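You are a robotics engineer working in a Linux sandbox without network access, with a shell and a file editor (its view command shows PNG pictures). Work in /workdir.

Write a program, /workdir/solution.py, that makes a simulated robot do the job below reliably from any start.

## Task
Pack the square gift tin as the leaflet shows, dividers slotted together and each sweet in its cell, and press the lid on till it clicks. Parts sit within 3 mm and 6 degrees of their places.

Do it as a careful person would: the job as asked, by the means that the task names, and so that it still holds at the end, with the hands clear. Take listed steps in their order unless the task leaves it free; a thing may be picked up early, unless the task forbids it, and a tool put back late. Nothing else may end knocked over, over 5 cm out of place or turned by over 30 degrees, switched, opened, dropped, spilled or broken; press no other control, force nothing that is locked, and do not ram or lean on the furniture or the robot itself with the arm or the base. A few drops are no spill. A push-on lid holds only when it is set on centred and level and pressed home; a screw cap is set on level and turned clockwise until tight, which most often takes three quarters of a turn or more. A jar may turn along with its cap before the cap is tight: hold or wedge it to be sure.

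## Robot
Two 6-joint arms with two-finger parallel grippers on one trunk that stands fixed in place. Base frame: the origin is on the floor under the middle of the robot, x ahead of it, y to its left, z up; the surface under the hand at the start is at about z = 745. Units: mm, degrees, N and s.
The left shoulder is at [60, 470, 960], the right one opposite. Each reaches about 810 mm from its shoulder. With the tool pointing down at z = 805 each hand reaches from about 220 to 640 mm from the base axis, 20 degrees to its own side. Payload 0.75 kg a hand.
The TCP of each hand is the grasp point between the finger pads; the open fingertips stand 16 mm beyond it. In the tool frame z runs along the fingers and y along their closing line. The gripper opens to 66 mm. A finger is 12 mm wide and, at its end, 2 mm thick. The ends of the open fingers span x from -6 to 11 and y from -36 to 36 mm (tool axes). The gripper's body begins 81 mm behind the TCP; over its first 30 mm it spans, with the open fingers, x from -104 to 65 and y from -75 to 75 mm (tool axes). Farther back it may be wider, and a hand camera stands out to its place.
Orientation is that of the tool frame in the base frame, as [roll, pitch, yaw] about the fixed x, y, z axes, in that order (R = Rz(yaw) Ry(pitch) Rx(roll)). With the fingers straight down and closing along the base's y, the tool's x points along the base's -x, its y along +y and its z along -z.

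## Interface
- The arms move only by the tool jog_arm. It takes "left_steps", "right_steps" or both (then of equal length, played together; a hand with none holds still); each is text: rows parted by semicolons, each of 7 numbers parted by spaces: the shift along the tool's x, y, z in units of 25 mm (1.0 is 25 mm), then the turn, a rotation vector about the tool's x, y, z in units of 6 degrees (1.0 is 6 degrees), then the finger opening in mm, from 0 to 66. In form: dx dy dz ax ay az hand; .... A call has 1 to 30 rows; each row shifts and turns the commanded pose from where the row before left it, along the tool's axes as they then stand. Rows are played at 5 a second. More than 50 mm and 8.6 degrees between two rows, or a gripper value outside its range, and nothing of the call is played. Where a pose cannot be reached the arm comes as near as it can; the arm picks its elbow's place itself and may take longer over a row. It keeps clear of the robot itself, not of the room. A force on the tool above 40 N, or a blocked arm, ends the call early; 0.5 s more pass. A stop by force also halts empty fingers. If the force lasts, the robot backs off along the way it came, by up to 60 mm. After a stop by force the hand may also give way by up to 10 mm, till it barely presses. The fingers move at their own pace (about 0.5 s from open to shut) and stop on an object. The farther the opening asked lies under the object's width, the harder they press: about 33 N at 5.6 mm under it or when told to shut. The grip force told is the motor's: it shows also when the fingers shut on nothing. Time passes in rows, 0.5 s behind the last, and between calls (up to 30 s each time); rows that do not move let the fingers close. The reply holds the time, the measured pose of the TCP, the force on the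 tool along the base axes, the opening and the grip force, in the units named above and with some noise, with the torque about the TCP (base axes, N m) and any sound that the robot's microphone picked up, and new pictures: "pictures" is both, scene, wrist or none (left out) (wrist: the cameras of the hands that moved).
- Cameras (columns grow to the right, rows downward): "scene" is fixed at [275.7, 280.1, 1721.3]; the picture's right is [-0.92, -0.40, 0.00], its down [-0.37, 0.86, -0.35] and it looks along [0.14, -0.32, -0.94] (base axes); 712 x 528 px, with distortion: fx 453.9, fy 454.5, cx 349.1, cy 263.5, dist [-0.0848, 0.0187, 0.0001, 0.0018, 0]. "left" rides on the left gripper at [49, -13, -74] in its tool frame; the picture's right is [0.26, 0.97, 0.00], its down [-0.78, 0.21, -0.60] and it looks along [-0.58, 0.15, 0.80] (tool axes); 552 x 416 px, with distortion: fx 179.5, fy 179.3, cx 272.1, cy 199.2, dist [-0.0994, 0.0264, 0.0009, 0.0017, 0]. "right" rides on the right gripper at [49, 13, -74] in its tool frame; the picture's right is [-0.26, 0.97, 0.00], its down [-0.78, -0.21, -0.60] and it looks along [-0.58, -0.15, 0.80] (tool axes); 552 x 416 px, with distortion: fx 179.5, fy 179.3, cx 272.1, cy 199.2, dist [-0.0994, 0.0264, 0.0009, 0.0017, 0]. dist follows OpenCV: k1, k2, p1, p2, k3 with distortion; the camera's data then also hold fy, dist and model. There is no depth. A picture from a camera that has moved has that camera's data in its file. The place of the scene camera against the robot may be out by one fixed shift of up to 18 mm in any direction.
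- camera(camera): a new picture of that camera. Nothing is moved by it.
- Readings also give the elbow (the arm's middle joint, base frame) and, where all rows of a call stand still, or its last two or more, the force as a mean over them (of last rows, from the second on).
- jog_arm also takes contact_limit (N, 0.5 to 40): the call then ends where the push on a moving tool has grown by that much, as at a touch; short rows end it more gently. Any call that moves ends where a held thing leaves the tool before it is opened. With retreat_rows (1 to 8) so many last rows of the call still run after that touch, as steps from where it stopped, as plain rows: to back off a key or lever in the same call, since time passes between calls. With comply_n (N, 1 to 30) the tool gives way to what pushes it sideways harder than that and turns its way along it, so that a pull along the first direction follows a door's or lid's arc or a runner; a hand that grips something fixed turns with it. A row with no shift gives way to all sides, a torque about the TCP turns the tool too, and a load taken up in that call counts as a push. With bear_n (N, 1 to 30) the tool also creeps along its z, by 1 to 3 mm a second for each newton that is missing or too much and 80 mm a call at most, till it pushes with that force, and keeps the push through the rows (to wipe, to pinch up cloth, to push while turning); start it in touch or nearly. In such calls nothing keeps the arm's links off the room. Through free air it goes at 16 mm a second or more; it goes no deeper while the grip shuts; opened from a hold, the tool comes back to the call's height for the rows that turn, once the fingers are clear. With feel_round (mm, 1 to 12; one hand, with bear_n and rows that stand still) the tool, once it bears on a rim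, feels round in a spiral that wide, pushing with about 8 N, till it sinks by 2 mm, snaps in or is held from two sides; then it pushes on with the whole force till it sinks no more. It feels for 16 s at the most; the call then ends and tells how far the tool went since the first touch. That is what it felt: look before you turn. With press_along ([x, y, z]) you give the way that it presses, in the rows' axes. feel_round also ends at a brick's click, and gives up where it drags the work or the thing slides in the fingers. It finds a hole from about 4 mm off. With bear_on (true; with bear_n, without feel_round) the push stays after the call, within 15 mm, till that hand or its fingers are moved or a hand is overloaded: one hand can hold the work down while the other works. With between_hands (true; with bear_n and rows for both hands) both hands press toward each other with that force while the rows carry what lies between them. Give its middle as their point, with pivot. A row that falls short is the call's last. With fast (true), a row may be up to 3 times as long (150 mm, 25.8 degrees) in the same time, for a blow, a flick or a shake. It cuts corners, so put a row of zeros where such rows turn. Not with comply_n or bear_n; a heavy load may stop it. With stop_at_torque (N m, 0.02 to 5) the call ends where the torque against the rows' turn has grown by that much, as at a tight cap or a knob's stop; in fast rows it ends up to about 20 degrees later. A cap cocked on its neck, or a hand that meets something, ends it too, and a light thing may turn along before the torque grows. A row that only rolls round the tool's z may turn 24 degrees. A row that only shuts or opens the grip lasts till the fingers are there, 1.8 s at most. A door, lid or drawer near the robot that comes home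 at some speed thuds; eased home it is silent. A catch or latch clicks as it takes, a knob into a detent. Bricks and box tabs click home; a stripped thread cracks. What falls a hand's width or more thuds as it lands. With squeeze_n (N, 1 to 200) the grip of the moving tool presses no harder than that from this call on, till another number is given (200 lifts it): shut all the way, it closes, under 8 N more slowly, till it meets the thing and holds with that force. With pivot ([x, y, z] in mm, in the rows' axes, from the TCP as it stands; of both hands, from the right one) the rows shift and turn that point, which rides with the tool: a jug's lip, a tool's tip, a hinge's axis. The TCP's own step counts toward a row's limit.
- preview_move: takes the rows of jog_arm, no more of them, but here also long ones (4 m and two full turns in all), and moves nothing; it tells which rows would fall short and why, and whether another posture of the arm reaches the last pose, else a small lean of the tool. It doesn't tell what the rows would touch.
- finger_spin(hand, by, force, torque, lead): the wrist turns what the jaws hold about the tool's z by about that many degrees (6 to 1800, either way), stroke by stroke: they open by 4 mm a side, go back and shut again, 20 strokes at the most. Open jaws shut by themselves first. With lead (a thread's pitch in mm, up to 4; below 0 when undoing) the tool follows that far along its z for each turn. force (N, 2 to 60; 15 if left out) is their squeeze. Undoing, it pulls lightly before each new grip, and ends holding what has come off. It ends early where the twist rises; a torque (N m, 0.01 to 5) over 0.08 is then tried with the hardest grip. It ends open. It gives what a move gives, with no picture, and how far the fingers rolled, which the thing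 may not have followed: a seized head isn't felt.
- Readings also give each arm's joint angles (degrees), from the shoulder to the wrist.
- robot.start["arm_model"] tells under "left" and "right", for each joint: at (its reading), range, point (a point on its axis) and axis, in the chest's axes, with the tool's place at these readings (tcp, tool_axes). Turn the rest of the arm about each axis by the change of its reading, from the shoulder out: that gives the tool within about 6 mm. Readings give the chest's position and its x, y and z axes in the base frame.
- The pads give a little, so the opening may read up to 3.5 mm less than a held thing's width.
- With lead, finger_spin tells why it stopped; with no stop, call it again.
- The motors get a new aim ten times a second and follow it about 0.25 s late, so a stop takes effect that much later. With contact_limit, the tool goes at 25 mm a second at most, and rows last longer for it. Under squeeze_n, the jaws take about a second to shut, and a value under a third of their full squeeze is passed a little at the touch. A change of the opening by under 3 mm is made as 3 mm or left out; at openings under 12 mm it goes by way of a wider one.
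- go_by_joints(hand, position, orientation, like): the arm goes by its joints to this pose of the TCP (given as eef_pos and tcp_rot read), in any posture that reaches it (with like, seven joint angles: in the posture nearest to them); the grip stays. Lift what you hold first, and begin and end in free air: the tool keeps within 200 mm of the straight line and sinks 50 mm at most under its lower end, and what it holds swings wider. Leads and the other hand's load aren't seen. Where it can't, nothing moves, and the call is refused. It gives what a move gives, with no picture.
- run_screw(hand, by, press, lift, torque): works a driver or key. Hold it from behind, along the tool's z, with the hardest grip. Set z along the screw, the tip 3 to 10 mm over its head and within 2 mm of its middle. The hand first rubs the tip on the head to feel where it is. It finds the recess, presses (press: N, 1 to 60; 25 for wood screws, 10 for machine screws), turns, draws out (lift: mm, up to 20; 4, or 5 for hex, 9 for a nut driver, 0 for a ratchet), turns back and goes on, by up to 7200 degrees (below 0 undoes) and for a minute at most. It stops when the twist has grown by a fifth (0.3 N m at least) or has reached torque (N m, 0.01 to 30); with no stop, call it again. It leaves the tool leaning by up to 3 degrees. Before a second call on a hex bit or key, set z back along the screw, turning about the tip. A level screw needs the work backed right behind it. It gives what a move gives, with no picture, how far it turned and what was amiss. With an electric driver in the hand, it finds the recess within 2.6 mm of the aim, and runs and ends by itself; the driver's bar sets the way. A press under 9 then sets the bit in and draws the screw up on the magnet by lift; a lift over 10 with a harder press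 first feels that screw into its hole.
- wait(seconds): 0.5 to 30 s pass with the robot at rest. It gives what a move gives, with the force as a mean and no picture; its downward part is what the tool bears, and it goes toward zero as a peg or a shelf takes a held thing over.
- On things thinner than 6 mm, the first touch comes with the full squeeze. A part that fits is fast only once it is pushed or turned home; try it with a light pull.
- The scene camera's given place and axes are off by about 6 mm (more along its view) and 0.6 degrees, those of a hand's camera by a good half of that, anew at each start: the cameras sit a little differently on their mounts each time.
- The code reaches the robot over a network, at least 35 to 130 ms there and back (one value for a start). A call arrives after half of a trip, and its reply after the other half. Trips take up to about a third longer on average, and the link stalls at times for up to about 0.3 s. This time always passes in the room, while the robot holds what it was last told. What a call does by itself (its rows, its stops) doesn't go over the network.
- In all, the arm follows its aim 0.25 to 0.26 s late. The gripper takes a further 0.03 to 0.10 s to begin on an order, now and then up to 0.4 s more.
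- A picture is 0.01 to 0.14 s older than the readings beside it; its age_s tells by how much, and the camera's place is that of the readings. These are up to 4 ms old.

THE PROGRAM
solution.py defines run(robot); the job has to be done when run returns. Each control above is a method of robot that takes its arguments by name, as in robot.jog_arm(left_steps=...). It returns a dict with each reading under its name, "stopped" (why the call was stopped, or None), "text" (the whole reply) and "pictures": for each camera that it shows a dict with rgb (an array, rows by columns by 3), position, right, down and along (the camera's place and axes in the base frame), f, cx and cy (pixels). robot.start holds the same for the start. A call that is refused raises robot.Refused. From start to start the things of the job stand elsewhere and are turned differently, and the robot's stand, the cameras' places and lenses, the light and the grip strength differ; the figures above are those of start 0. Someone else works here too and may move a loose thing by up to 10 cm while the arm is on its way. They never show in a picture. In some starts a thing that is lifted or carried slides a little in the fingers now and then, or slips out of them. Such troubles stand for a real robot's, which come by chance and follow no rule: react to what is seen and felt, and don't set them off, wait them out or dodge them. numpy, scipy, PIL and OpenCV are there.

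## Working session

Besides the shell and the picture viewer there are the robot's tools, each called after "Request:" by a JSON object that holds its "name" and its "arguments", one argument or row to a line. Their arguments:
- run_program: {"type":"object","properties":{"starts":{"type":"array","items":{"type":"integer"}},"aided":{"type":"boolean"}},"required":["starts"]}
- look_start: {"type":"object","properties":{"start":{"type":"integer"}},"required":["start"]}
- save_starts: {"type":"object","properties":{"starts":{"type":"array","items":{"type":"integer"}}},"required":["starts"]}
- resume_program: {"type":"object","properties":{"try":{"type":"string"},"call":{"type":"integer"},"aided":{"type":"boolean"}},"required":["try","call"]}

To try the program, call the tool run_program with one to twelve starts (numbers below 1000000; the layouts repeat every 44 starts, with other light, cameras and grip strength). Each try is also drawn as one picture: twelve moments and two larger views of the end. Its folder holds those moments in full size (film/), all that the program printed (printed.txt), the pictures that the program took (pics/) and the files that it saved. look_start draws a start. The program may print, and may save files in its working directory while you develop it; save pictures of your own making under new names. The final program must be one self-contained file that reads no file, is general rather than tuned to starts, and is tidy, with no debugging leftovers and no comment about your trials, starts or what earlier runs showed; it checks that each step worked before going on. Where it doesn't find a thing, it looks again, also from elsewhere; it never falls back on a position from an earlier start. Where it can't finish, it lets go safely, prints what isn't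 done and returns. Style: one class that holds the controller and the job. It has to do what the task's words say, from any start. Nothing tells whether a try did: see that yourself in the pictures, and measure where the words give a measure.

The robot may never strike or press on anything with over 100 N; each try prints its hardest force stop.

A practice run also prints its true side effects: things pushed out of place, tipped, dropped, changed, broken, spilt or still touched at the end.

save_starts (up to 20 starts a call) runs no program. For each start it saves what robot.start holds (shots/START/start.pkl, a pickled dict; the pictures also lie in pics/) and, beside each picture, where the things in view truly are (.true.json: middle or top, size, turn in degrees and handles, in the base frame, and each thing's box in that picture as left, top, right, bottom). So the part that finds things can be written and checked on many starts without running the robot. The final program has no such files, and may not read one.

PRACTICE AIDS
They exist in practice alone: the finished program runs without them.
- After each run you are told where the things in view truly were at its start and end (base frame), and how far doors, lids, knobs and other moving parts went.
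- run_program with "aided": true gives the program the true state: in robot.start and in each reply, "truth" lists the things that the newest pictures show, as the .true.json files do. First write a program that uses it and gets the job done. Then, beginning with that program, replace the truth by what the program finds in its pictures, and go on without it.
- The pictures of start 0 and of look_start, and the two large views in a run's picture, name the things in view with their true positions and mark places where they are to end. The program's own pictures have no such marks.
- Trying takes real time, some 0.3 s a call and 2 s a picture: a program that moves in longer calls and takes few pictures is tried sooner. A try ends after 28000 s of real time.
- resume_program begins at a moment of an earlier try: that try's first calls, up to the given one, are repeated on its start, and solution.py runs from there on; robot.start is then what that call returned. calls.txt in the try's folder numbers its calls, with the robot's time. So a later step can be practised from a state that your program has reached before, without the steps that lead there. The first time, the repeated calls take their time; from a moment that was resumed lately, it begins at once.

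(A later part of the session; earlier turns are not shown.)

Request:
{"name": "run_program", "arguments": {
  "starts": [164,165,166,167,168,169,170,171,172,173,174,175]
}}

```text
start 164: the program ran to its end; ended at 1365 s after 750 calls; force stops 0; side effects: none; picture: runs/043_start164/film.png
truly, at the start (base frame, mm): square gift tin middle [545.0, -46.0, 772.0], turned 175.0 degrees; card divider middle [280.0, 141.0, 767.0], turned -94.0 degrees; card divider middle [320.0, 138.0, 767.0], turned -94.0 degrees; card divider middle [360.0, 135.0, 767.0], turned -94.0 degrees; card divider middle [400.0, 132.0, 767.0], turned -94.0 degrees; pecan fudge square middle [351.0, -253.0, 762.0], turned -102.0 degrees; pecan fudge square middle [406.0, -350.0, 762.0], turned -95.0 degrees; pecan fudge square middle [478.0, -264.0, 762.0], turned -88.0 degrees; pecan fudge square middle [467.0, -384.0, 762.0], turned -102.0 degrees; snowball cookie middle [345.0, -313.0, 765.0], turned -95.0 degrees; snowball cookie middle [412.0, -287.0, 765.0], turned -88.0 degrees; snowball cookie middle [473.0, -324.0, 765.0], turned -102.0 degrees; snowball cookie middle [534.0, -362.0, 765.0], turned -95.0 degrees; blondie square middle [340.0, -372.0, 758.0], turned -88.0 degrees; blondie square middle [539.0, -298.0, 758.0], turned -102.0 degrees; square tin lid middle [543.0, 292.0, 767.0], turned 93.0 degrees
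truly, at the end (base frame, mm): square gift tin middle [313.0, -46.0, 772.0], turned 179.0 degrees; square tin lid middle [313.0, -46.0, 808.0], turned 89.0 degrees; green gumdrop middle [362.0, 506.0, 770.0], turned -90.0 degrees; lollipop middle [482.0, 512.0, 781.0], turned -90.0 degrees; red gumdrop middle [422.0, 506.0, 770.0], turned -90.0 degrees; yellow gumdrop middle [392.0, 554.0, 770.0], turned -90.0 degrees; lollipop middle [547.0, 512.0, 781.0], turned -90.0 degrees; oblong serving dish middle [441.0, -321.0, 750.0], turned -95.0 degrees; candy board middle [462.0, 530.0, 754.0], turned -90.0 degrees; peppermint stick middle [514.0, 555.0, 768.0], turned -90.0 degrees; green tree cookie middle [402.0, 650.0, 788.0], turned -90.0 degrees; green tree cookie middle [452.0, 650.0, 788.0], turned -90.0 degrees; white tree cookie middle [502.0, 650.0, 796.0], turned -90.0 degrees; short slotted holder middle [477.0, 650.0, 753.0], turned -90.0 degrees; white tree cookie middle [552.0, 650.0, 796.0], turned -90.0 degrees; divider holder middle [340.0, 136.0, 753.0], turned -94.0 degrees
Trying again: the right arm's move ended early (stopped in row 6 (right hand): the held thing left the tool; the commanded pose is now the measured one).
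The tin is packed and its lid has clicked.

start 165: the program ran to its end; ended at 1541 s after 868 calls; force stops 0; side effects: none; picture: runs/043_start165/film.png
truly, at the start (base frame, mm): square gift tin middle [585.0, 73.0, 772.0], turned -88.0 degrees; card divider middle [413.0, 261.0, 767.0], turned -78.0 degrees; card divider middle [452.0, 269.0, 767.0], turned -78.0 degrees; card divider middle [491.0, 277.0, 767.0], turned -78.0 degrees; card divider middle [530.0, 285.0, 767.0], turned -78.0 degrees; pecan fudge square middle [416.0, -118.0, 762.0], turned -94.0 degrees; pecan fudge square middle [484.0, -207.0, 762.0], turned -87.0 degrees; pecan fudge square middle [544.0, -112.0, 762.0], turned -80.0 degrees; pecan fudge square middle [549.0, -232.0, 762.0], turned -94.0 degrees; snowball cookie middle [419.0, -178.0, 765.0], turned -87.0 degrees; snowball cookie middle [481.0, -143.0, 765.0], turned -80.0 degrees; snowball cookie middle [547.0, -172.0, 765.0], turned -94.0 degrees; snowball cookie middle [612.0, -201.0, 765.0], turned -87.0 degrees; blondie square middle [421.0, -238.0, 758.0], turned -80.0 degrees; blondie square middle [609.0, -137.0, 758.0], turned -94.0 degrees; square tin lid middle [675.0, 318.0, 767.0], turned -90.0 degrees
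truly, at the end (base frame, mm): square gift tin middle [416.0, 46.0, 772.0], turned -88.0 degrees; square tin lid middle [416.0, 46.0, 808.0], turned -88.0 degrees; green gumdrop middle [462.0, 606.0, 770.0], turned -90.0 degrees; divider holder middle [470.0, 273.0, 753.0], turned -79.0 degrees; red gumdrop middle [522.0, 606.0, 770.0], turned -90.0 degrees; lollipop middle [582.0, 612.0, 781.0], turned -90.0 degrees; yellow gumdrop middle [492.0, 654.0, 770.0], turned -90.0 degrees; candy board middle [562.0, 630.0, 754.0], turned -90.0 degrees; oblong serving dish middle [515.0, -173.0, 750.0], turned -87.0 degrees; lollipop middle [647.0, 612.0, 781.0], turned -90.0 degrees; peppermint stick middle [614.0, 655.0, 768.0], turned -90.0 degrees; green tree cookie middle [502.0, 750.0, 788.0], turned -90.0 degrees; green tree cookie middle [552.0, 750.0, 788.0], turned -90.0 degrees
Trying again: the left arm's move ended early (stopped in row 7 (left hand): the held thing left the tool; the commanded pose is now the measured one).
The tin is packed and its lid has clicked.

start 166: the program ran to its end; ended at 1350 s after 741 calls; force stops 0; side effects: none; picture: runs/043_start166/film.png
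truly, at the start (base frame, mm): square gift tin middle [464.0, -58.0, 772.0], turned -72.0 degrees; card divider middle [382.0, 205.0, 767.0], turned -95.0 degrees; card divider middle [422.0, 201.0, 767.0], turned -95.0 degrees; card divider middle [462.0, 198.0, 767.0], turned -95.0 degrees; card divider middle [502.0, 195.0, 767.0], turned -95.0 degrees; pecan fudge square middle [410.0, -290.0, 762.0], turned -86.0 degrees; pecan fudge square middle [490.0, -368.0, 762.0], turned -79.0 degrees; pecan fudge square middle [535.0, -265.0, 762.0], turned -72.0 degrees; pecan fudge square middle [559.0, -383.0, 762.0], turned -86.0 degrees; snowball cookie middle [421.0, -349.0, 765.0], turned -79.0 degrees; snowball cookie middle [478.0, -305.0, 765.0], turned -72.0 degrees; snowball cookie middle [547.0, -324.0, 765.0], turned -86.0 degrees; snowball cookie middle [616.0, -343.0, 765.0], turned -79.0 degrees; blondie square middle [433.0, -408.0, 758.0], turned -72.0 degrees; blondie square middle [603.0, -280.0, 758.0], turned -86.0 degrees; square tin lid middle [710.0, 326.0, 767.0], turned -147.0 degrees
truly, at the end (base frame, mm): square gift tin middle [406.0, 6.0, 772.0], turned -93.0 degrees; square tin lid middle [406.0, 6.0, 808.0], turned 177.0 degrees; green gumdrop middle [462.0, 506.0, 770.0], turned -90.0 degrees; red gumdrop middle [522.0, 506.0, 770.0], turned -90.0 degrees; yellow gumdrop middle [492.0, 554.0, 770.0], turned -90.0 degrees; lollipop middle [582.0, 512.0, 781.0], turned -90.0 degrees; oblong serving dish middle [516.0, -330.0, 750.0], turned -79.0 degrees; candy board middle [562.0, 530.0, 754.0], turned -90.0 degrees; divider holder middle [440.0, 200.0, 753.0], turned -95.0 degrees; green tree cookie middle [502.0, 650.0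, 788.0], turned -90.0 degrees; lollipop middle [647.0, 512.0, 781.0], turned -90.0 degrees; peppermint stick middle [614.0, 555.0, 768.0], turned -90.0 degrees; green tree cookie middle [552.0, 650.0, 788.0], turned -90.0 degrees; white tree cookie middle [602.0, 650.0, 796.0], turned -90.0 degrees; short slotted holder middle [577.0, 650.0, 753.0], turned -90.0 degrees; white tree cookie middle [652.0, 650.0, 796.0], turned -90.0 degrees
The tin is packed and its lid has clicked.

start 167: the program ran to its end; ended at 1293 s after 711 calls; force stops 0; side effects: none; picture: runs/043_start167/film.png
truly, at the start (base frame, mm): 
truly, at the end (base frame, mm): square gift tin middle [370.0, 21.0, 772.0], turned -179.0 degrees; square tin lid middle [370.0, 21.0, 808.0], turned -89.0 degrees; green gumdrop middle [412.0, 556.0, 770.0], turned -90.0 degrees; divider holder middle [403.0, 289.0, 753.0], turned -110.0 degrees; red gumdrop middle [472.0, 556.0, 770.0], turned -90.0 degrees; lollipop middle [532.0, 562.0, 781.0], turned -90.0 degrees; yellow gumdrop middle [442.0, 604.0, 770.0], turned -90.0 degrees; oblong serving dish middle [500.0, -286.0, 750.0], turned -78.0 degrees; candy board middle [512.0, 580.0, 754.0], turned -90.0 degrees; lollipop middle [597.0, 562.0, 781.0], turned -90.0 degrees; peppermint stick middle [564.0, 605.0, 768.0], turned -90.0 degrees; green tree cookie middle [452.0, 700.0, 788.0], turned -90.0 degrees; green tree cookie middle [502.0, 700.0, 788.0], turned -90.0 degrees; white tree cookie middle [552.0, 700.0, 796.0], turned -90.0 degrees; short slotted holder middle [527.0, 700.0, 753.0], turned -90.0 degrees; white tree cookie middle [602.0, 700.0, 796.0], turned -90.0 degrees
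The tin is packed and its lid has clicked.

start 168: the program ran to its end; ended at 1261 s after 687 calls; force stops 0; side effects: none; picture: runs/043_start168/film.png
truly, at the start (base frame, mm): square gift tin middle [488.0, 0.0, 772.0], turned 80.0 degrees; card divider middle [302.0, 234.0, 767.0], turned -66.0 degrees; card divider middle [338.0, 251.0, 767.0], turned -66.0 degrees; card divider middle [375.0, 267.0, 767.0], turned -66.0 degrees; card divider middle [412.0, 283.0, 767.0], turned -66.0 degrees; pecan fudge square middle [384.0, -246.0, 762.0], turned -89.0 degrees; pecan fudge square middle [460.0, -328.0, 762.0], turned -82.0 degrees; pecan fudge square middle [510.0, -228.0, 762.0], turned -75.0 degrees; pecan fudge square middle [527.0, -346.0, 762.0], turned -89.0 degrees; snowball cookie middle [392.0, -305.0, 765.0], turned -82.0 degrees; snowball cookie middle [451.0, -265.0, 765.0], turned -75.0 degrees; snowball cookie middle [519.0, -287.0, 765.0], turned -89.0 degrees; snowball cookie middle [587.0, -310.0, 765.0], turned -82.0 degrees; blondie square middle [401.0, -365.0, 758.0], turned -75.0 degrees; blondie square middle [578.0, -246.0, 758.0], turned -89.0 degrees; square tin lid middle [614.0, 260.0, 767.0], turned -91.0 degrees
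truly, at the end (base frame, mm): square gift tin middle [331.0, -9.0, 772.0], turned 89.0 degrees; square tin lid middle [331.0, -9.0, 808.0], turned -91.0 degrees; green gumdrop middle [362.0, 506.0, 770.0], turned -90.0 degrees; lollipop middle [482.0, 512.0, 781.0], turned -90.0 degrees; red gumdrop middle [422.0, 506.0, 770.0], turned -90.0 degrees; yellow gumdrop middle [392.0, 554.0, 770.0], turned -90.0 degrees; lollipop middle [547.0, 512.0, 781.0], turned -90.0 degrees; candy board middle [462.0, 530.0, 754.0], turned -90.0 degrees; divider holder middle [357.0, 259.0, 753.0], turned -66.0 degrees; peppermint stick middle [514.0, 555.0, 768.0], turned -90.0 degrees; green tree cookie middle [402.0, 650.0, 788.0], turned -90.0 degrees; oblong serving dish middle [487.0, -292.0, 750.0], turned -82.0 degrees; green tree cookie middle [452.0, 650.0, 788.0], turned -90.0 degrees; white tree cookie middle [502.0, 650.0, 796.0], turned -90.0 degrees; short slotted holder middle [477.0, 650.0, 753.0], turned -90.0 degrees; white tree cookie middle [552.0, 650.0, 796.0], turned -90.0 degrees
The tin is packed and its lid has clicked.

start 169: the program ran to its end; ended at 1482 s after 829 calls; force stops 0; side effects: none; picture: runs/043_start169/film.png
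truly, at the start (base frame, mm): square gift tin middle [529.0, 2.0, 772.0], turned -86.0 degrees; card divider middle [388.0, 318.0, 767.0], turned -91.0 degrees; card divider middle [428.0, 318.0, 767.0], turned -91.0 degrees; card divider middle [468.0, 317.0, 767.0], turned -91.0 degrees; card divider middle [508.0, 317.0, 767.0], turned -91.0 degrees; pecan fudge square middle [483.0, -212.0, 762.0], turned -107.0 degrees; pecan fudge square middle [531.0, -313.0, 762.0], turned -100.0 degrees; pecan fudge square middle [610.0, -233.0, 762.0], turned -93.0 degrees; pecan fudge square middle [590.0, -352.0, 762.0], turned -107.0 degrees; snowball cookie middle [473.0, -271.0, 765.0], turned -100.0 degrees; snowball cookie middle [542.0, -250.0, 765.0], turned -93.0 degrees; snowball cookie middle [600.0, -293.0, 765.0], turned -107.0 degrees; snowball cookie middle [657.0, -335.0, 765.0], turned -100.0 degrees; blondie square middle [463.0, -330.0, 758.0], turned -93.0 degrees; blondie square middle [668.0, -272.0, 758.0], turned -107.0 degrees; square tin lid middle [668.0, 287.0, 767.0], turned -93.0 degrees
truly, at the end (base frame, mm): square gift tin middle [416.0, 33.0, 772.0], turned -88.0 degrees; square tin lid middle [416.0, 33.0, 808.0], turned -88.0 degrees; divider holder middle [446.0, 318.0, 753.0], turned -91.0 degrees; green gumdrop middle [462.0, 556.0, 770.0], turned -90.0 degrees; red gumdrop middle [522.0, 556.0, 770.0], turned -90.0 degrees; yellow gumdrop middle [492.0, 604.0, 770.0], turned -90.0 degrees; lollipop middle [582.0, 562.0, 781.0], turned -90.0 degrees; candy board middle [562.0, 580.0, 754.0], turned -90.0 degrees; oblong serving dish middle [568.0, -287.0, 750.0], turned -100.0 degrees; lollipop middle [647.0, 562.0, 781.0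], turned -90.0 degrees; green tree cookie middle [502.0, 700.0, 788.0], turned -90.0 degrees; peppermint stick middle [614.0, 605.0, 768.0], turned -90.0 degrees; green tree cookie middle [552.0, 700.0, 788.0], turned -90.0 degrees; white tree cookie middle [602.0, 700.0, 796.0], turned -90.0 degrees; short slotted holder middle [577.0, 700.0, 753.0], turned -90.0 degrees
The tin is packed and its lid has clicked.

start 170: the program ran to its end; ended at 1239 s after 674 calls; force stops 0; side effects: none; picture: runs/043_start170/film.png
truly, at the start (base frame, mm): square gift tin middle [520.0, -9.0, 772.0], turned -33.0 degrees; card divider middle [306.0, 284.0, 767.0], turned -105.0 degrees; card divider middle [344.0, 273.0, 767.0], turned -105.0 degrees; card divider middle [383.0, 263.0, 767.0], turned -105.0 degrees; card divider middle [422.0, 253.0, 767.0], turned -105.0 degrees; pecan fudge square middle [339.0, -270.0, 762.0], turned -95.0 degrees; pecan fudge square middle [406.0, -359.0, 762.0], turned -88.0 degrees; pecan fudge square middle [467.0, -265.0, 762.0], turned -81.0 degrees; pecan fudge square middle [471.0, -385.0, 762.0], turned -95.0 degrees; snowball cookie middle [341.0, -330.0, 765.0], turned -88.0 degrees; snowball cookie middle [404.0, -295.0, 765.0], turned -81.0 degrees; snowball cookie middle [469.0, -325.0, 765.0], turned -95.0 degrees; snowball cookie middle [534.0, -355.0, 765.0], turned -88.0 degrees; blondie square middle [343.0, -389.0, 758.0], turned -81.0 degrees; blondie square middle [532.0, -291.0, 758.0], turned -95.0 degrees; square tin lid middle [621.0, 270.0, 767.0], turned -178.0 degrees
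truly, at the end (base frame, mm): square gift tin middle [324.0, -7.0, 772.0], turned 0.0 degrees; square tin lid middle [324.0, -7.0, 808.0], turned 180.0 degrees; green gumdrop middle [362.0, 506.0, 770.0], turned -90.0 degrees; lollipop middle [482.0, 512.0, 781.0], turned -90.0 degrees; red gumdrop middle [422.0, 506.0, 770.0], turned -90.0 degrees; yellow gumdrop middle [392.0, 554.0, 770.0], turned -90.0 degrees; oblong serving dish middle [437.0, -326.0, 750.0], turned -88.0 degrees; lollipop middle [547.0, 512.0, 781.0], turned -90.0 degrees; candy board middle [462.0, 530.0, 754.0], turned -90.0 degrees; divider holder middle [361.0, 269.0, 753.0], turned -105.0 degrees; peppermint stick middle [514.0, 555.0, 768.0], turned -90.0 degrees; green tree cookie middle [402.0, 650.0, 788.0], turned -90.0 degrees; green tree cookie middle [452.0, 650.0, 788.0], turned -90.0 degrees; white tree cookie middle [502.0, 650.0, 796.0], turned -90.0 degrees; short slotted holder middle [477.0, 650.0, 753.0], turned -90.0 degrees; white tree cookie middle [552.0, 650.0, 796.0], turned -90.0 degrees
The tin is packed and its lid has clicked.

start 171: the program ran to its end; ended at 1282 s after 686 calls; force stops 0; side effects: none; picture: runs/043_start171/film.png
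truly, at the start (base frame, mm): 
truly, at the end (base frame, mm): square gift tin middle [341.0, 0.0, 772.0], turned -89.0 degrees; square tin lid middle [341.0, 0.0, 808.0], turned 91.0 degrees; divider holder middle [354.0, 316.0, 753.0], turned -104.0 degrees; green gumdrop middle [362.0, 606.0, 770.0], turned -90.0 degrees; lollipop middle [482.0, 612.0, 781.0], turned -90.0 degrees; red gumdrop middle [422.0, 606.0, 770.0], turned -90.0 degrees; yellow gumdrop middle [392.0, 654.0, 770.0], turned -90.0 degrees; lollipop middle [547.0, 612.0, 781.0], turned -90.0 degrees; candy board middle [462.0, 630.0, 754.0], turned -90.0 degrees; oblong serving dish middle [508.0, -232.0, 750.0], turned -82.0 degrees; peppermint stick middle [514.0, 655.0, 768.0], turned -90.0 degrees; green tree cookie middle [402.0, 750.0, 788.0], turned -90.0 degrees; green tree cookie middle [452.0, 750.0, 788.0], turned -90.0 degrees; white tree cookie middle [502.0, 750.0, 796.0], turned -90.0 degrees; short slotted holder middle [477.0, 750.0, 753.0], turned -90.0 degrees; white tree cookie middle [552.0, 750.0, 796.0], turned -90.0 degrees
The tin is packed and its lid has clicked.

start 172: the program ran to its end; ended at 1368 s after 747 calls; force stops 0; side effects: none; picture: runs/043_start172/film.png
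truly, at the start (base frame, mm): square gift tin middle [488.0, -90.0, 772.0], turned -174.0 degrees; card divider middle [412.0, 195.0, 767.0], turned -93.0 degrees; card divider middle [452.0, 192.0, 767.0], turned -93.0 degrees; card divider middle [492.0, 190.0, 767.0], turned -93.0 degrees; card divider middle [532.0, 188.0, 767.0], turned -93.0 degrees; pecan fudge square middle [487.0, -264.0, 762.0], turned -99.0 degrees; pecan fudge square middle [549.0, -357.0, 762.0], turned -92.0 degrees; pecan fudge square middle [615.0, -267.0, 762.0], turned -85.0 degrees; pecan fudge square middle [612.0, -387.0, 762.0], turned -99.0 degrees; snowball cookie middle [486.0, -324.0, 765.0], turned -92.0 degrees; snowball cookie middle [550.0, -293.0, 765.0], turned -85.0 degrees; snowball cookie middle [614.0, -327.0, 765.0], turned -99.0 degrees; snowball cookie middle [677.0, -361.0, 765.0], turned -92.0 degrees; blondie square middle [484.0, -384.0, 758.0], turned -85.0 degrees; blondie square middle [678.0, -297.0, 758.0], turned -99.0 degrees; square tin lid middle [667.0, 230.0, 767.0], turned -90.0 degrees
truly, at the end (base frame, mm): square gift tin middle [405.0, 2.0, 772.0], turned 179.0 degrees; square tin lid middle [405.0, 2.0, 808.0], turned -91.0 degrees; green gumdrop middle [462.0, 506.0, 770.0], turned -90.0 degrees; red gumdrop middle [522.0, 506.0, 770.0], turned -90.0 degrees; yellow gumdrop middle [492.0, 554.0, 770.0], turned -90.0 degrees; lollipop middle [582.0, 512.0, 781.0], turned -90.0 degrees; candy board middle [562.0, 530.0, 754.0], turned -90.0 degrees; green tree cookie middle [502.0, 650.0, 788.0], turned -90.0 degrees; oblong serving dish middle [582.0, -326.0, 750.0], turned -92.0 degrees; lollipop middle [647.0, 512.0, 781.0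], turned -90.0 degrees; divider holder middle [472.0, 191.0, 753.0], turned -93.0 degrees; peppermint stick middle [614.0, 555.0, 768.0], turned -90.0 degrees; green tree cookie middle [552.0, 650.0, 788.0], turned -90.0 degrees; white tree cookie middle [602.0, 650.0, 796.0], turned -90.0 degrees; short slotted holder middle [577.0, 650.0, 753.0], turned -90.0 degrees; white tree cookie middle [652.0, 650.0, 796.0], turned -90.0 degrees
The tin is packed and its lid has clicked.

start 173: the program ran to its end; ended at 1272 s after 680 calls; force stops 0; side effects: none; picture: runs/043_start173/film.png
truly, at the start (base frame, mm): square gift tin middle [486.0, 94.0, 772.0], turned -119.0 degrees; card divider middle [314.0, 363.0, 767.0], turned -93.0 degrees; card divider middle [354.0, 361.0, 767.0], turned -93.0 degrees; card divider middle [394.0, 359.0, 767.0], turned -93.0 degrees; card divider middle [433.0, 357.0, 767.0], turned -93.0 degrees; pecan fudge square middle [365.0, -197.0, 762.0], turned -73.0 degrees; pecan fudge square middle [460.0, -255.0, 762.0], turned -66.0 degrees; pecan fudge square middle [482.0, -145.0, 762.0], turned -59.0 degrees; pecan fudge square middle [530.0, -255.0, 762.0], turned -73.0 degrees; snowball cookie middle [389.0, -252.0, 765.0], turned -66.0 degrees; snowball cookie middle [434.0, -197.0, 765.0], turned -59.0 degrees; snowball cookie middle [506.0, -200.0, 765.0], turned -73.0 degrees; snowball cookie middle [577.0, -204.0, 765.0], turned -66.0 degrees; blondie square middle [413.0, -307.0, 758.0], turned -59.0 degrees; blondie square middle [552.0, -145.0, 758.0], turned -73.0 degrees; square tin lid middle [604.0, 423.0, 767.0], turned -36.0 degrees
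truly, at the end (base frame, mm): square gift tin middle [337.0, 14.0, 772.0], turned -90.0 degrees; square tin lid middle [337.0, 14.0, 808.0], turned -90.0 degrees; divider holder middle [372.0, 360.0, 753.0], turned -93.0 degrees; green gumdrop middle [362.0, 606.0, 770.0], turned -90.0 degrees; lollipop middle [482.0, 612.0, 781.0], turned -90.0 degrees; red gumdrop middle [422.0, 606.0, 770.0], turned -90.0 degrees; yellow gumdrop middle [392.0, 654.0, 770.0], turned -90.0 degrees; lollipop middle [547.0, 612.0, 781.0], turned -90.0 degrees; candy board middle [462.0, 630.0, 754.0], turned -90.0 degrees; peppermint stick middle [514.0, 655.0, 768.0], turned -90.0 degrees; oblong serving dish middle [477.0, -213.0, 750.0], turned -66.0 degrees; green tree cookie middle [402.0, 750.0, 788.0], turned -90.0 degrees; green tree cookie middle [452.0, 750.0, 788.0], turned -90.0 degrees; white tree cookie middle [502.0, 750.0, 796.0], turned -90.0 degrees; short slotted holder middle [477.0, 750.0, 753.0], turned -90.0 degrees; white tree cookie middle [552.0, 750.0, 796.0], turned -90.0 degrees
The tin is packed and its lid has clicked.

start 174: the program ran to its end; ended at 1415 s after 775 calls; force stops 0; side effects: none; picture: runs/043_start174/film.png
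truly, at the start (base frame, mm): square gift tin middle [501.0, 5.0, 772.0], turned 97.0 degrees; card divider middle [372.0, 242.0, 767.0], turned -99.0 degrees; card divider middle [412.0, 235.0, 767.0], turned -99.0 degrees; card divider middle [451.0, 229.0, 767.0], turned -99.0 degrees; card divider middle [491.0, 222.0, 767.0], turned -99.0 degrees; pecan fudge square middle [409.0, -279.0, 762.0], turned -78.0 degrees; pecan fudge square middle [499.0, -346.0, 762.0], turned -71.0 degrees; pecan fudge square middle [531.0, -238.0, 762.0], turned -64.0 degrees; pecan fudge square middle [569.0, -352.0, 762.0], turned -78.0 degrees; snowball cookie middle [429.0, -336.0, 765.0], turned -71.0 degrees; snowball cookie middle [479.0, -285.0, 765.0], turned -64.0 degrees; snowball cookie middle [550.0, -295.0, 765.0], turned -78.0 degrees; snowball cookie middle [621.0, -305.0, 765.0], turned -71.0 degrees; blondie square middle [448.0, -393.0, 758.0], turned -64.0 degrees; blondie square middle [600.0, -244.0, 758.0], turned -78.0 degrees; square tin lid middle [668.0, 274.0, 767.0], turned 5.0 degrees
truly, at the end (base frame, mm): square gift tin middle [378.0, 14.0, 772.0], turned 92.0 degrees; square tin lid middle [378.0, 14.0, 808.0], turned 2.0 degrees; green gumdrop middle [412.0, 506.0, 770.0], turned -90.0 degrees; red gumdrop middle [472.0, 506.0, 770.0], turned -90.0 degrees; yellow gumdrop middle [442.0, 554.0, 770.0], turned -90.0 degrees; lollipop middle [532.0, 512.0, 781.0], turned -90.0 degrees; candy board middle [512.0, 530.0, 754.0], turned -90.0 degrees; oblong serving dish middle [520.0, -305.0, 750.0], turned -71.0 degrees; lollipop middle [597.0, 512.0, 781.0], turned -90.0 degrees; divider holder middle [431.0, 232.0, 753.0], turned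 -100.0 degrees; green tree cookie middle [452.0, 650.0, 788.0], turned -90.0 degrees; peppermint stick middle [564.0, 555.0, 768.0], turned -90.0 degrees; green tree cookie middle [502.0, 650.0, 788.0], turned -90.0 degrees; white tree cookie middle [552.0, 650.0, 796.0], turned -90.0 degrees; short slotted holder middle [527.0, 650.0, 753.0], turned -90.0 degrees; white tree cookie middle [602.0, 650.0, 796.0], turned -90.0 degrees
Trying again: the blondie is not where it was.
The tin is packed and its lid has clicked.

start 175: the program ran to its end; ended at 1281 s after 690 calls; force stops 0; side effects: none; picture: runs/043_start175/film.png
truly, at the start (base frame, mm): square gift tin middle [530.0, -42.0, 772.0], turned 98.0 degrees; card divider middle [302.0, 228.0, 767.0], turned -98.0 degrees; card divider middle [341.0, 222.0, 767.0], turned -98.0 degrees; card divider middle [381.0, 217.0, 767.0], turned -98.0 degrees; card divider middle [420.0, 212.0, 767.0], turned -98.0 degrees; pecan fudge square middle [376.0, -226.0, 762.0], turned -104.0 degrees; pecan fudge square middle [428.0, -325.0, 762.0], turned -97.0 degrees; pecan fudge square middle [503.0, -242.0, 762.0], turned -90.0 degrees; pecan fudge square middle [488.0, -361.0, 762.0], turned -104.0 degrees; snowball cookie middle [368.0, -286.0, 765.0], turned -97.0 degrees; snowball cookie middle [436.0, -262.0, 765.0], turned -90.0 degrees; snowball cookie middle [495.0, -301.0, 765.0], turned -104.0 degrees; snowball cookie middle [555.0, -341.0, 765.0], turned -97.0 degrees; blondie square middle [361.0, -345.0, 758.0], turned -90.0 degrees; blondie square middle [563.0, -277.0, 758.0], turned -104.0 degrees; square tin lid middle [555.0, 266.0, 767.0], turned -91.0 degrees
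truly, at the end (base frame, mm): square gift tin middle [332.0, -8.0, 772.0], turned 90.0 degrees; square tin lid middle [332.0, -8.0, 808.0], turned -90.0 degrees; lollipop middle [482.0, 512.0, 781.0], turned -90.0 degrees; green gumdrop middle [362.0, 506.0, 770.0], turned -90.0 degrees; red gumdrop middle [422.0, 506.0, 770.0], turned -90.0 degrees; yellow gumdrop middle [392.0, 554.0, 770.0], turned -90.0 degrees; lollipop middle [547.0, 512.0, 781.0], turned -90.0 degrees; candy board middle [462.0, 530.0, 754.0], turned -90.0 degrees; peppermint stick middle [514.0, 555.0, 768.0], turned -90.0 degrees; oblong serving dish middle [464.0, -297.0, 750.0], turned -97.0 degrees; green tree cookie middle [402.0, 650.0, 788.0], turned -90.0 degrees; divider holder middle [359.0, 220.0, 753.0], turned -98.0 degrees; green tree cookie middle [452.0, 650.0, 788.0], turned -90.0 degrees; white tree cookie middle [502.0, 650.0, 796.0], turned -90.0 degrees; short slotted holder middle [477.0, 650.0, 753.0], turned -90.0 degrees; white tree cookie middle [552.0, 650.0, 796.0], turned -90.0 degrees
The tin is packed and its lid has clicked.
```

```bash
cd /workdir; timeout 560 python chk.py 043 2>&1 | cut -c1-220
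```

```text
164 views 8 guides 18 WORST 1.8 mm 2.5 deg | 
165 views 8 guides 21 WORST 2.0 mm 2.8 deg | 
166 views 8 guides 27 WORST 1.7 mm 3.2 deg | 
167 views 8 guides 16 WORST 1.5 mm 3.4 deg | 
168 views 8 guides 26 WORST 1.7 mm 1.2 deg | 
169 views 8 guides 15 WORST 1.8 mm 2.2 deg | 
170 views 8 guides 16 WORST 1.3 mm 3.9 deg | 
171 views 8 guides 26 WORST 1.6 mm 1.3 deg | 
172 views 8 guides 23 WORST 1.5 mm 2.7 deg | 
173 views 8 guides 26 WORST 1.5 mm 1.5 deg | 
174 views 8 guides 25 WORST 1.6 mm 3.3 deg | 
175 views 8 guides 27 WORST 1.7 mm 2.3 deg | 
```

View /workdir/v/a.png

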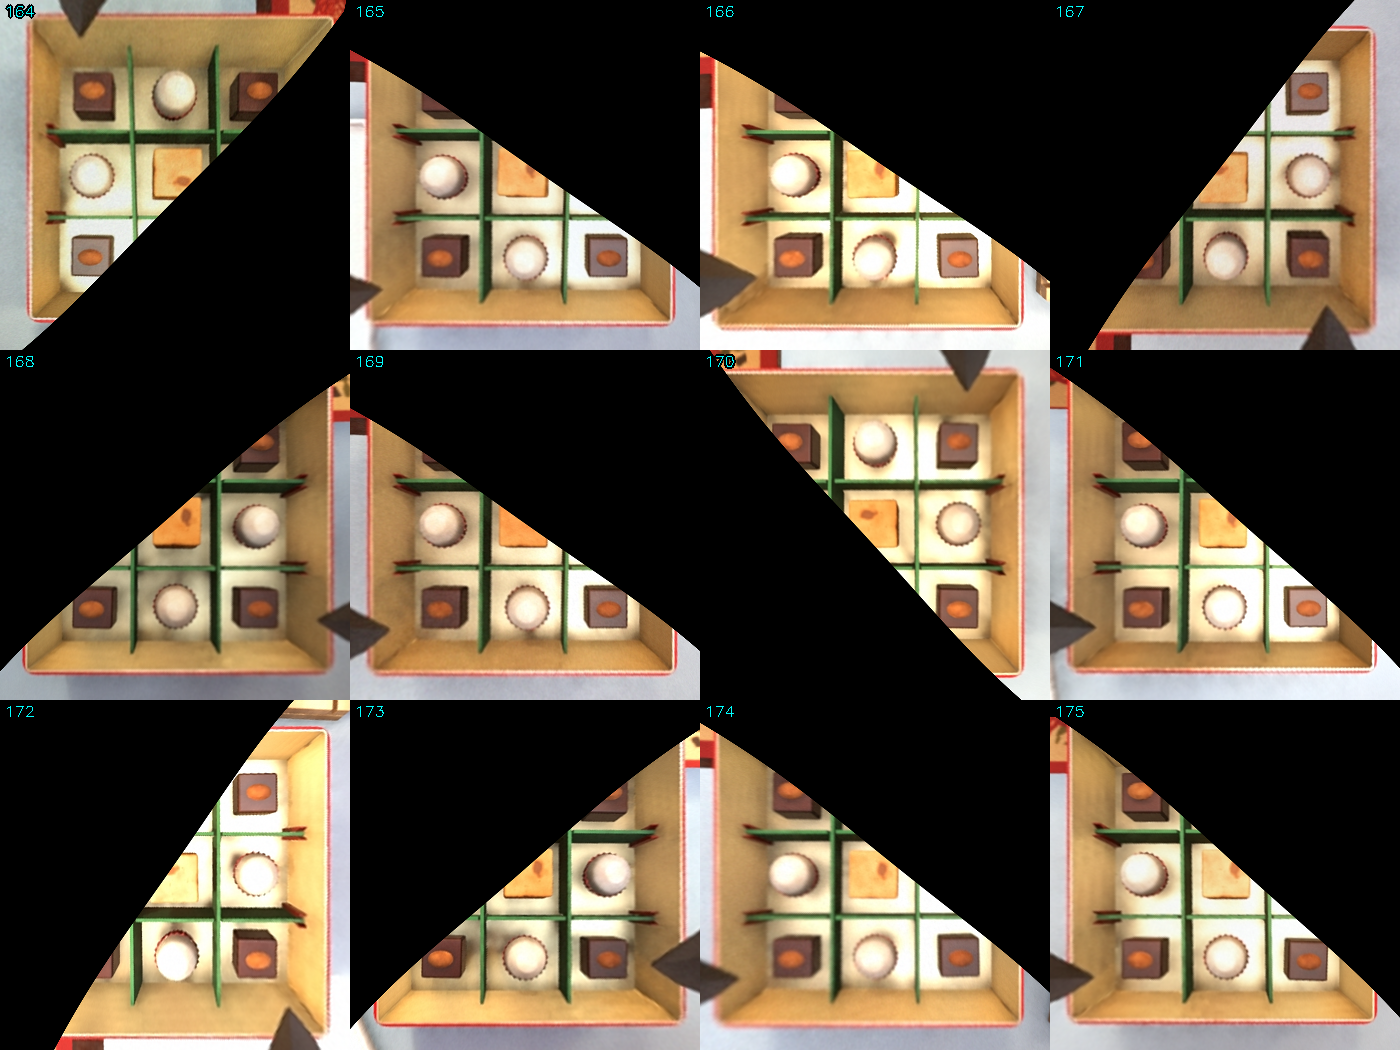

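```bash
cd /workdir && cat chk.py | head -30; for s in 164 165; do grep -n -m3 "left the tool" runs/043_start$s/calls.txt | cut -c1-200; done; head -5 runs/043_start174/calls.txt | cut -c1-200; grep -n "wait" runs/043_start1{64,65,74}/calls.txt | cut -c1-160; ls runs/043_start174/pics | grep png | sed -n 100,135p | tr '\n' ' '
```

```text
# python chk.py RUNPREFIX : measures the packed tin from the last review's saved pictures (no truth needed)
from vt import *
exec(''.join(open('src/%s.py'%n).read() for n in ('a_geo','b_vis','c_plan','d_ctl','e_see','f_hand','g_job')))
import glob,os
ims=[]
for run in sorted(glob.glob('runs/%s*'%sys.argv[1]),key=lambda r:int(r.split('start')[1])):
    P=sorted(glob.glob(run+'/pics/*_[lr]*t.png'),key=lambda p:int(os.path.basename(p).split('_')[0]))
    i=''.join(os.path.basename(p).split('_')[1][0] for p in P).rfind('rrrrllll'); views=[]; tins=[]
    j=TinPacker.__new__(TinPacker); j.loose=[]; j.arms={}; j.packed=STEPS[:-1]; j.tin=None
    for p in P[i:i+8]:
        v=make_view({**json.load(open(p[:-3]+'json')),'rgb':cv2.imread(p)[:,:,::-1]}); s=1 if 'left' in p else -1
        M=shift(49,-13*s,-74); M[:3,:3]=Rotation.from_matrix(np.array([[.26*s,.97,0],[-.78,.21*s,-.6],[-.58,.15*s,.8]]).T).as_matrix()
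        v.hands=gripper(v.pose@inverse(M),44)
        G=[g for _,g in find('tin',v,(280,520,-160,200),2)]+tins[-1:]
        f=max((fit('tin',g,[v],(10,10,8,3,3,4),20,j.contents(g)) for g in G),key=lambda f:f.count*f.share)
        f=fit('tin',f.pose,[v],(5,5,5,2,2,2),6,j.contents(f.pose))
        if f.share>.6: tins.append(turned_like(f.pose,tins[0],90) if tins else f.pose); views.append(v)
    j.tin=level(tins[0],TABLE)
    for v,t in zip(views,tins): v.pose=j.tin@inverse(t)@v.pose
    ev=sum(guide_evidence(v,j.tin)-guide_evidence(v,j.tin@turn('z',90)) for v in views)
    if ev<0: j.tin=j.tin@turn('z',90)
    out=[]; wd=wa=0
    for k,pl in STEPS[:-1]:
        j.packed=[e for e in STEPS[:-1] if e[1] is not pl]
        s=j.measure(k,j.tin@pl,views,(.3,1,5,2,2,.5),14,.3) if k=='card' else j.measure_in_cell(k,j.tin@pl,views)
        if not s: out.append(k[0]+'???'); wd=99; continue
        o=j.offset(k,pl,s.pose); mid=carry(twist(o),(0,0,SIZE[k][2]/2))-(0,0,SIZE[k][2]/2); mid[2]=max(mid[2],0)
        a=0 if k=='snowball' else abs(wrap(yaw_of(s.pose)-yaw_of(j.tin),180)) if k=='fudge' else np.linalg.norm(o[3:])
        out.append('%s%.1f/%.0f'%(k[0],np.linalg.norm(mid),a)); wd=max(wd,np.linalg.norm(mid)); wa=max(wa,a)
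    print(run.split('start')[1],'views',len(views),'guides %.0f'%abs(ev),'WORST %.1f mm %.1f deg'%(wd,wa),'|',' '.join(out) if len(sys.argv)>2 else '',flush=True)
1 0.1 s camera
2 0.2 s camera
3 1.0 s go_by_joints
4 4.5 s jog_arm
5 5.3 s go_by_joints
runs/043_start164/calls.txt:482:482 910.8 s wait
runs/043_start165/calls.txt:446:446 830.6 s wait
runs/043_start174/calls.txt:315:315 621.1 s wait
319_left.png 320_right.png 323_left.png 324_right.png 332_right.png 334_right.png 336_right.png 338_right.png 343_left.png 345_left.png 347_left.png 349_left.png 353_right.png 355_right.png 357_right.png 361_right.png 363_right.png 365_right.png 367_right.png 371_left.png 373_left.png 375_left.png 377_left.png 381_right.png 383_right.png 387_right.png 391_right.png 398_right.png 400_right.png 405_right.png 411_right.png 414_right.png 419_right.png 421_right.png 429_right.png 433_right.png 
```

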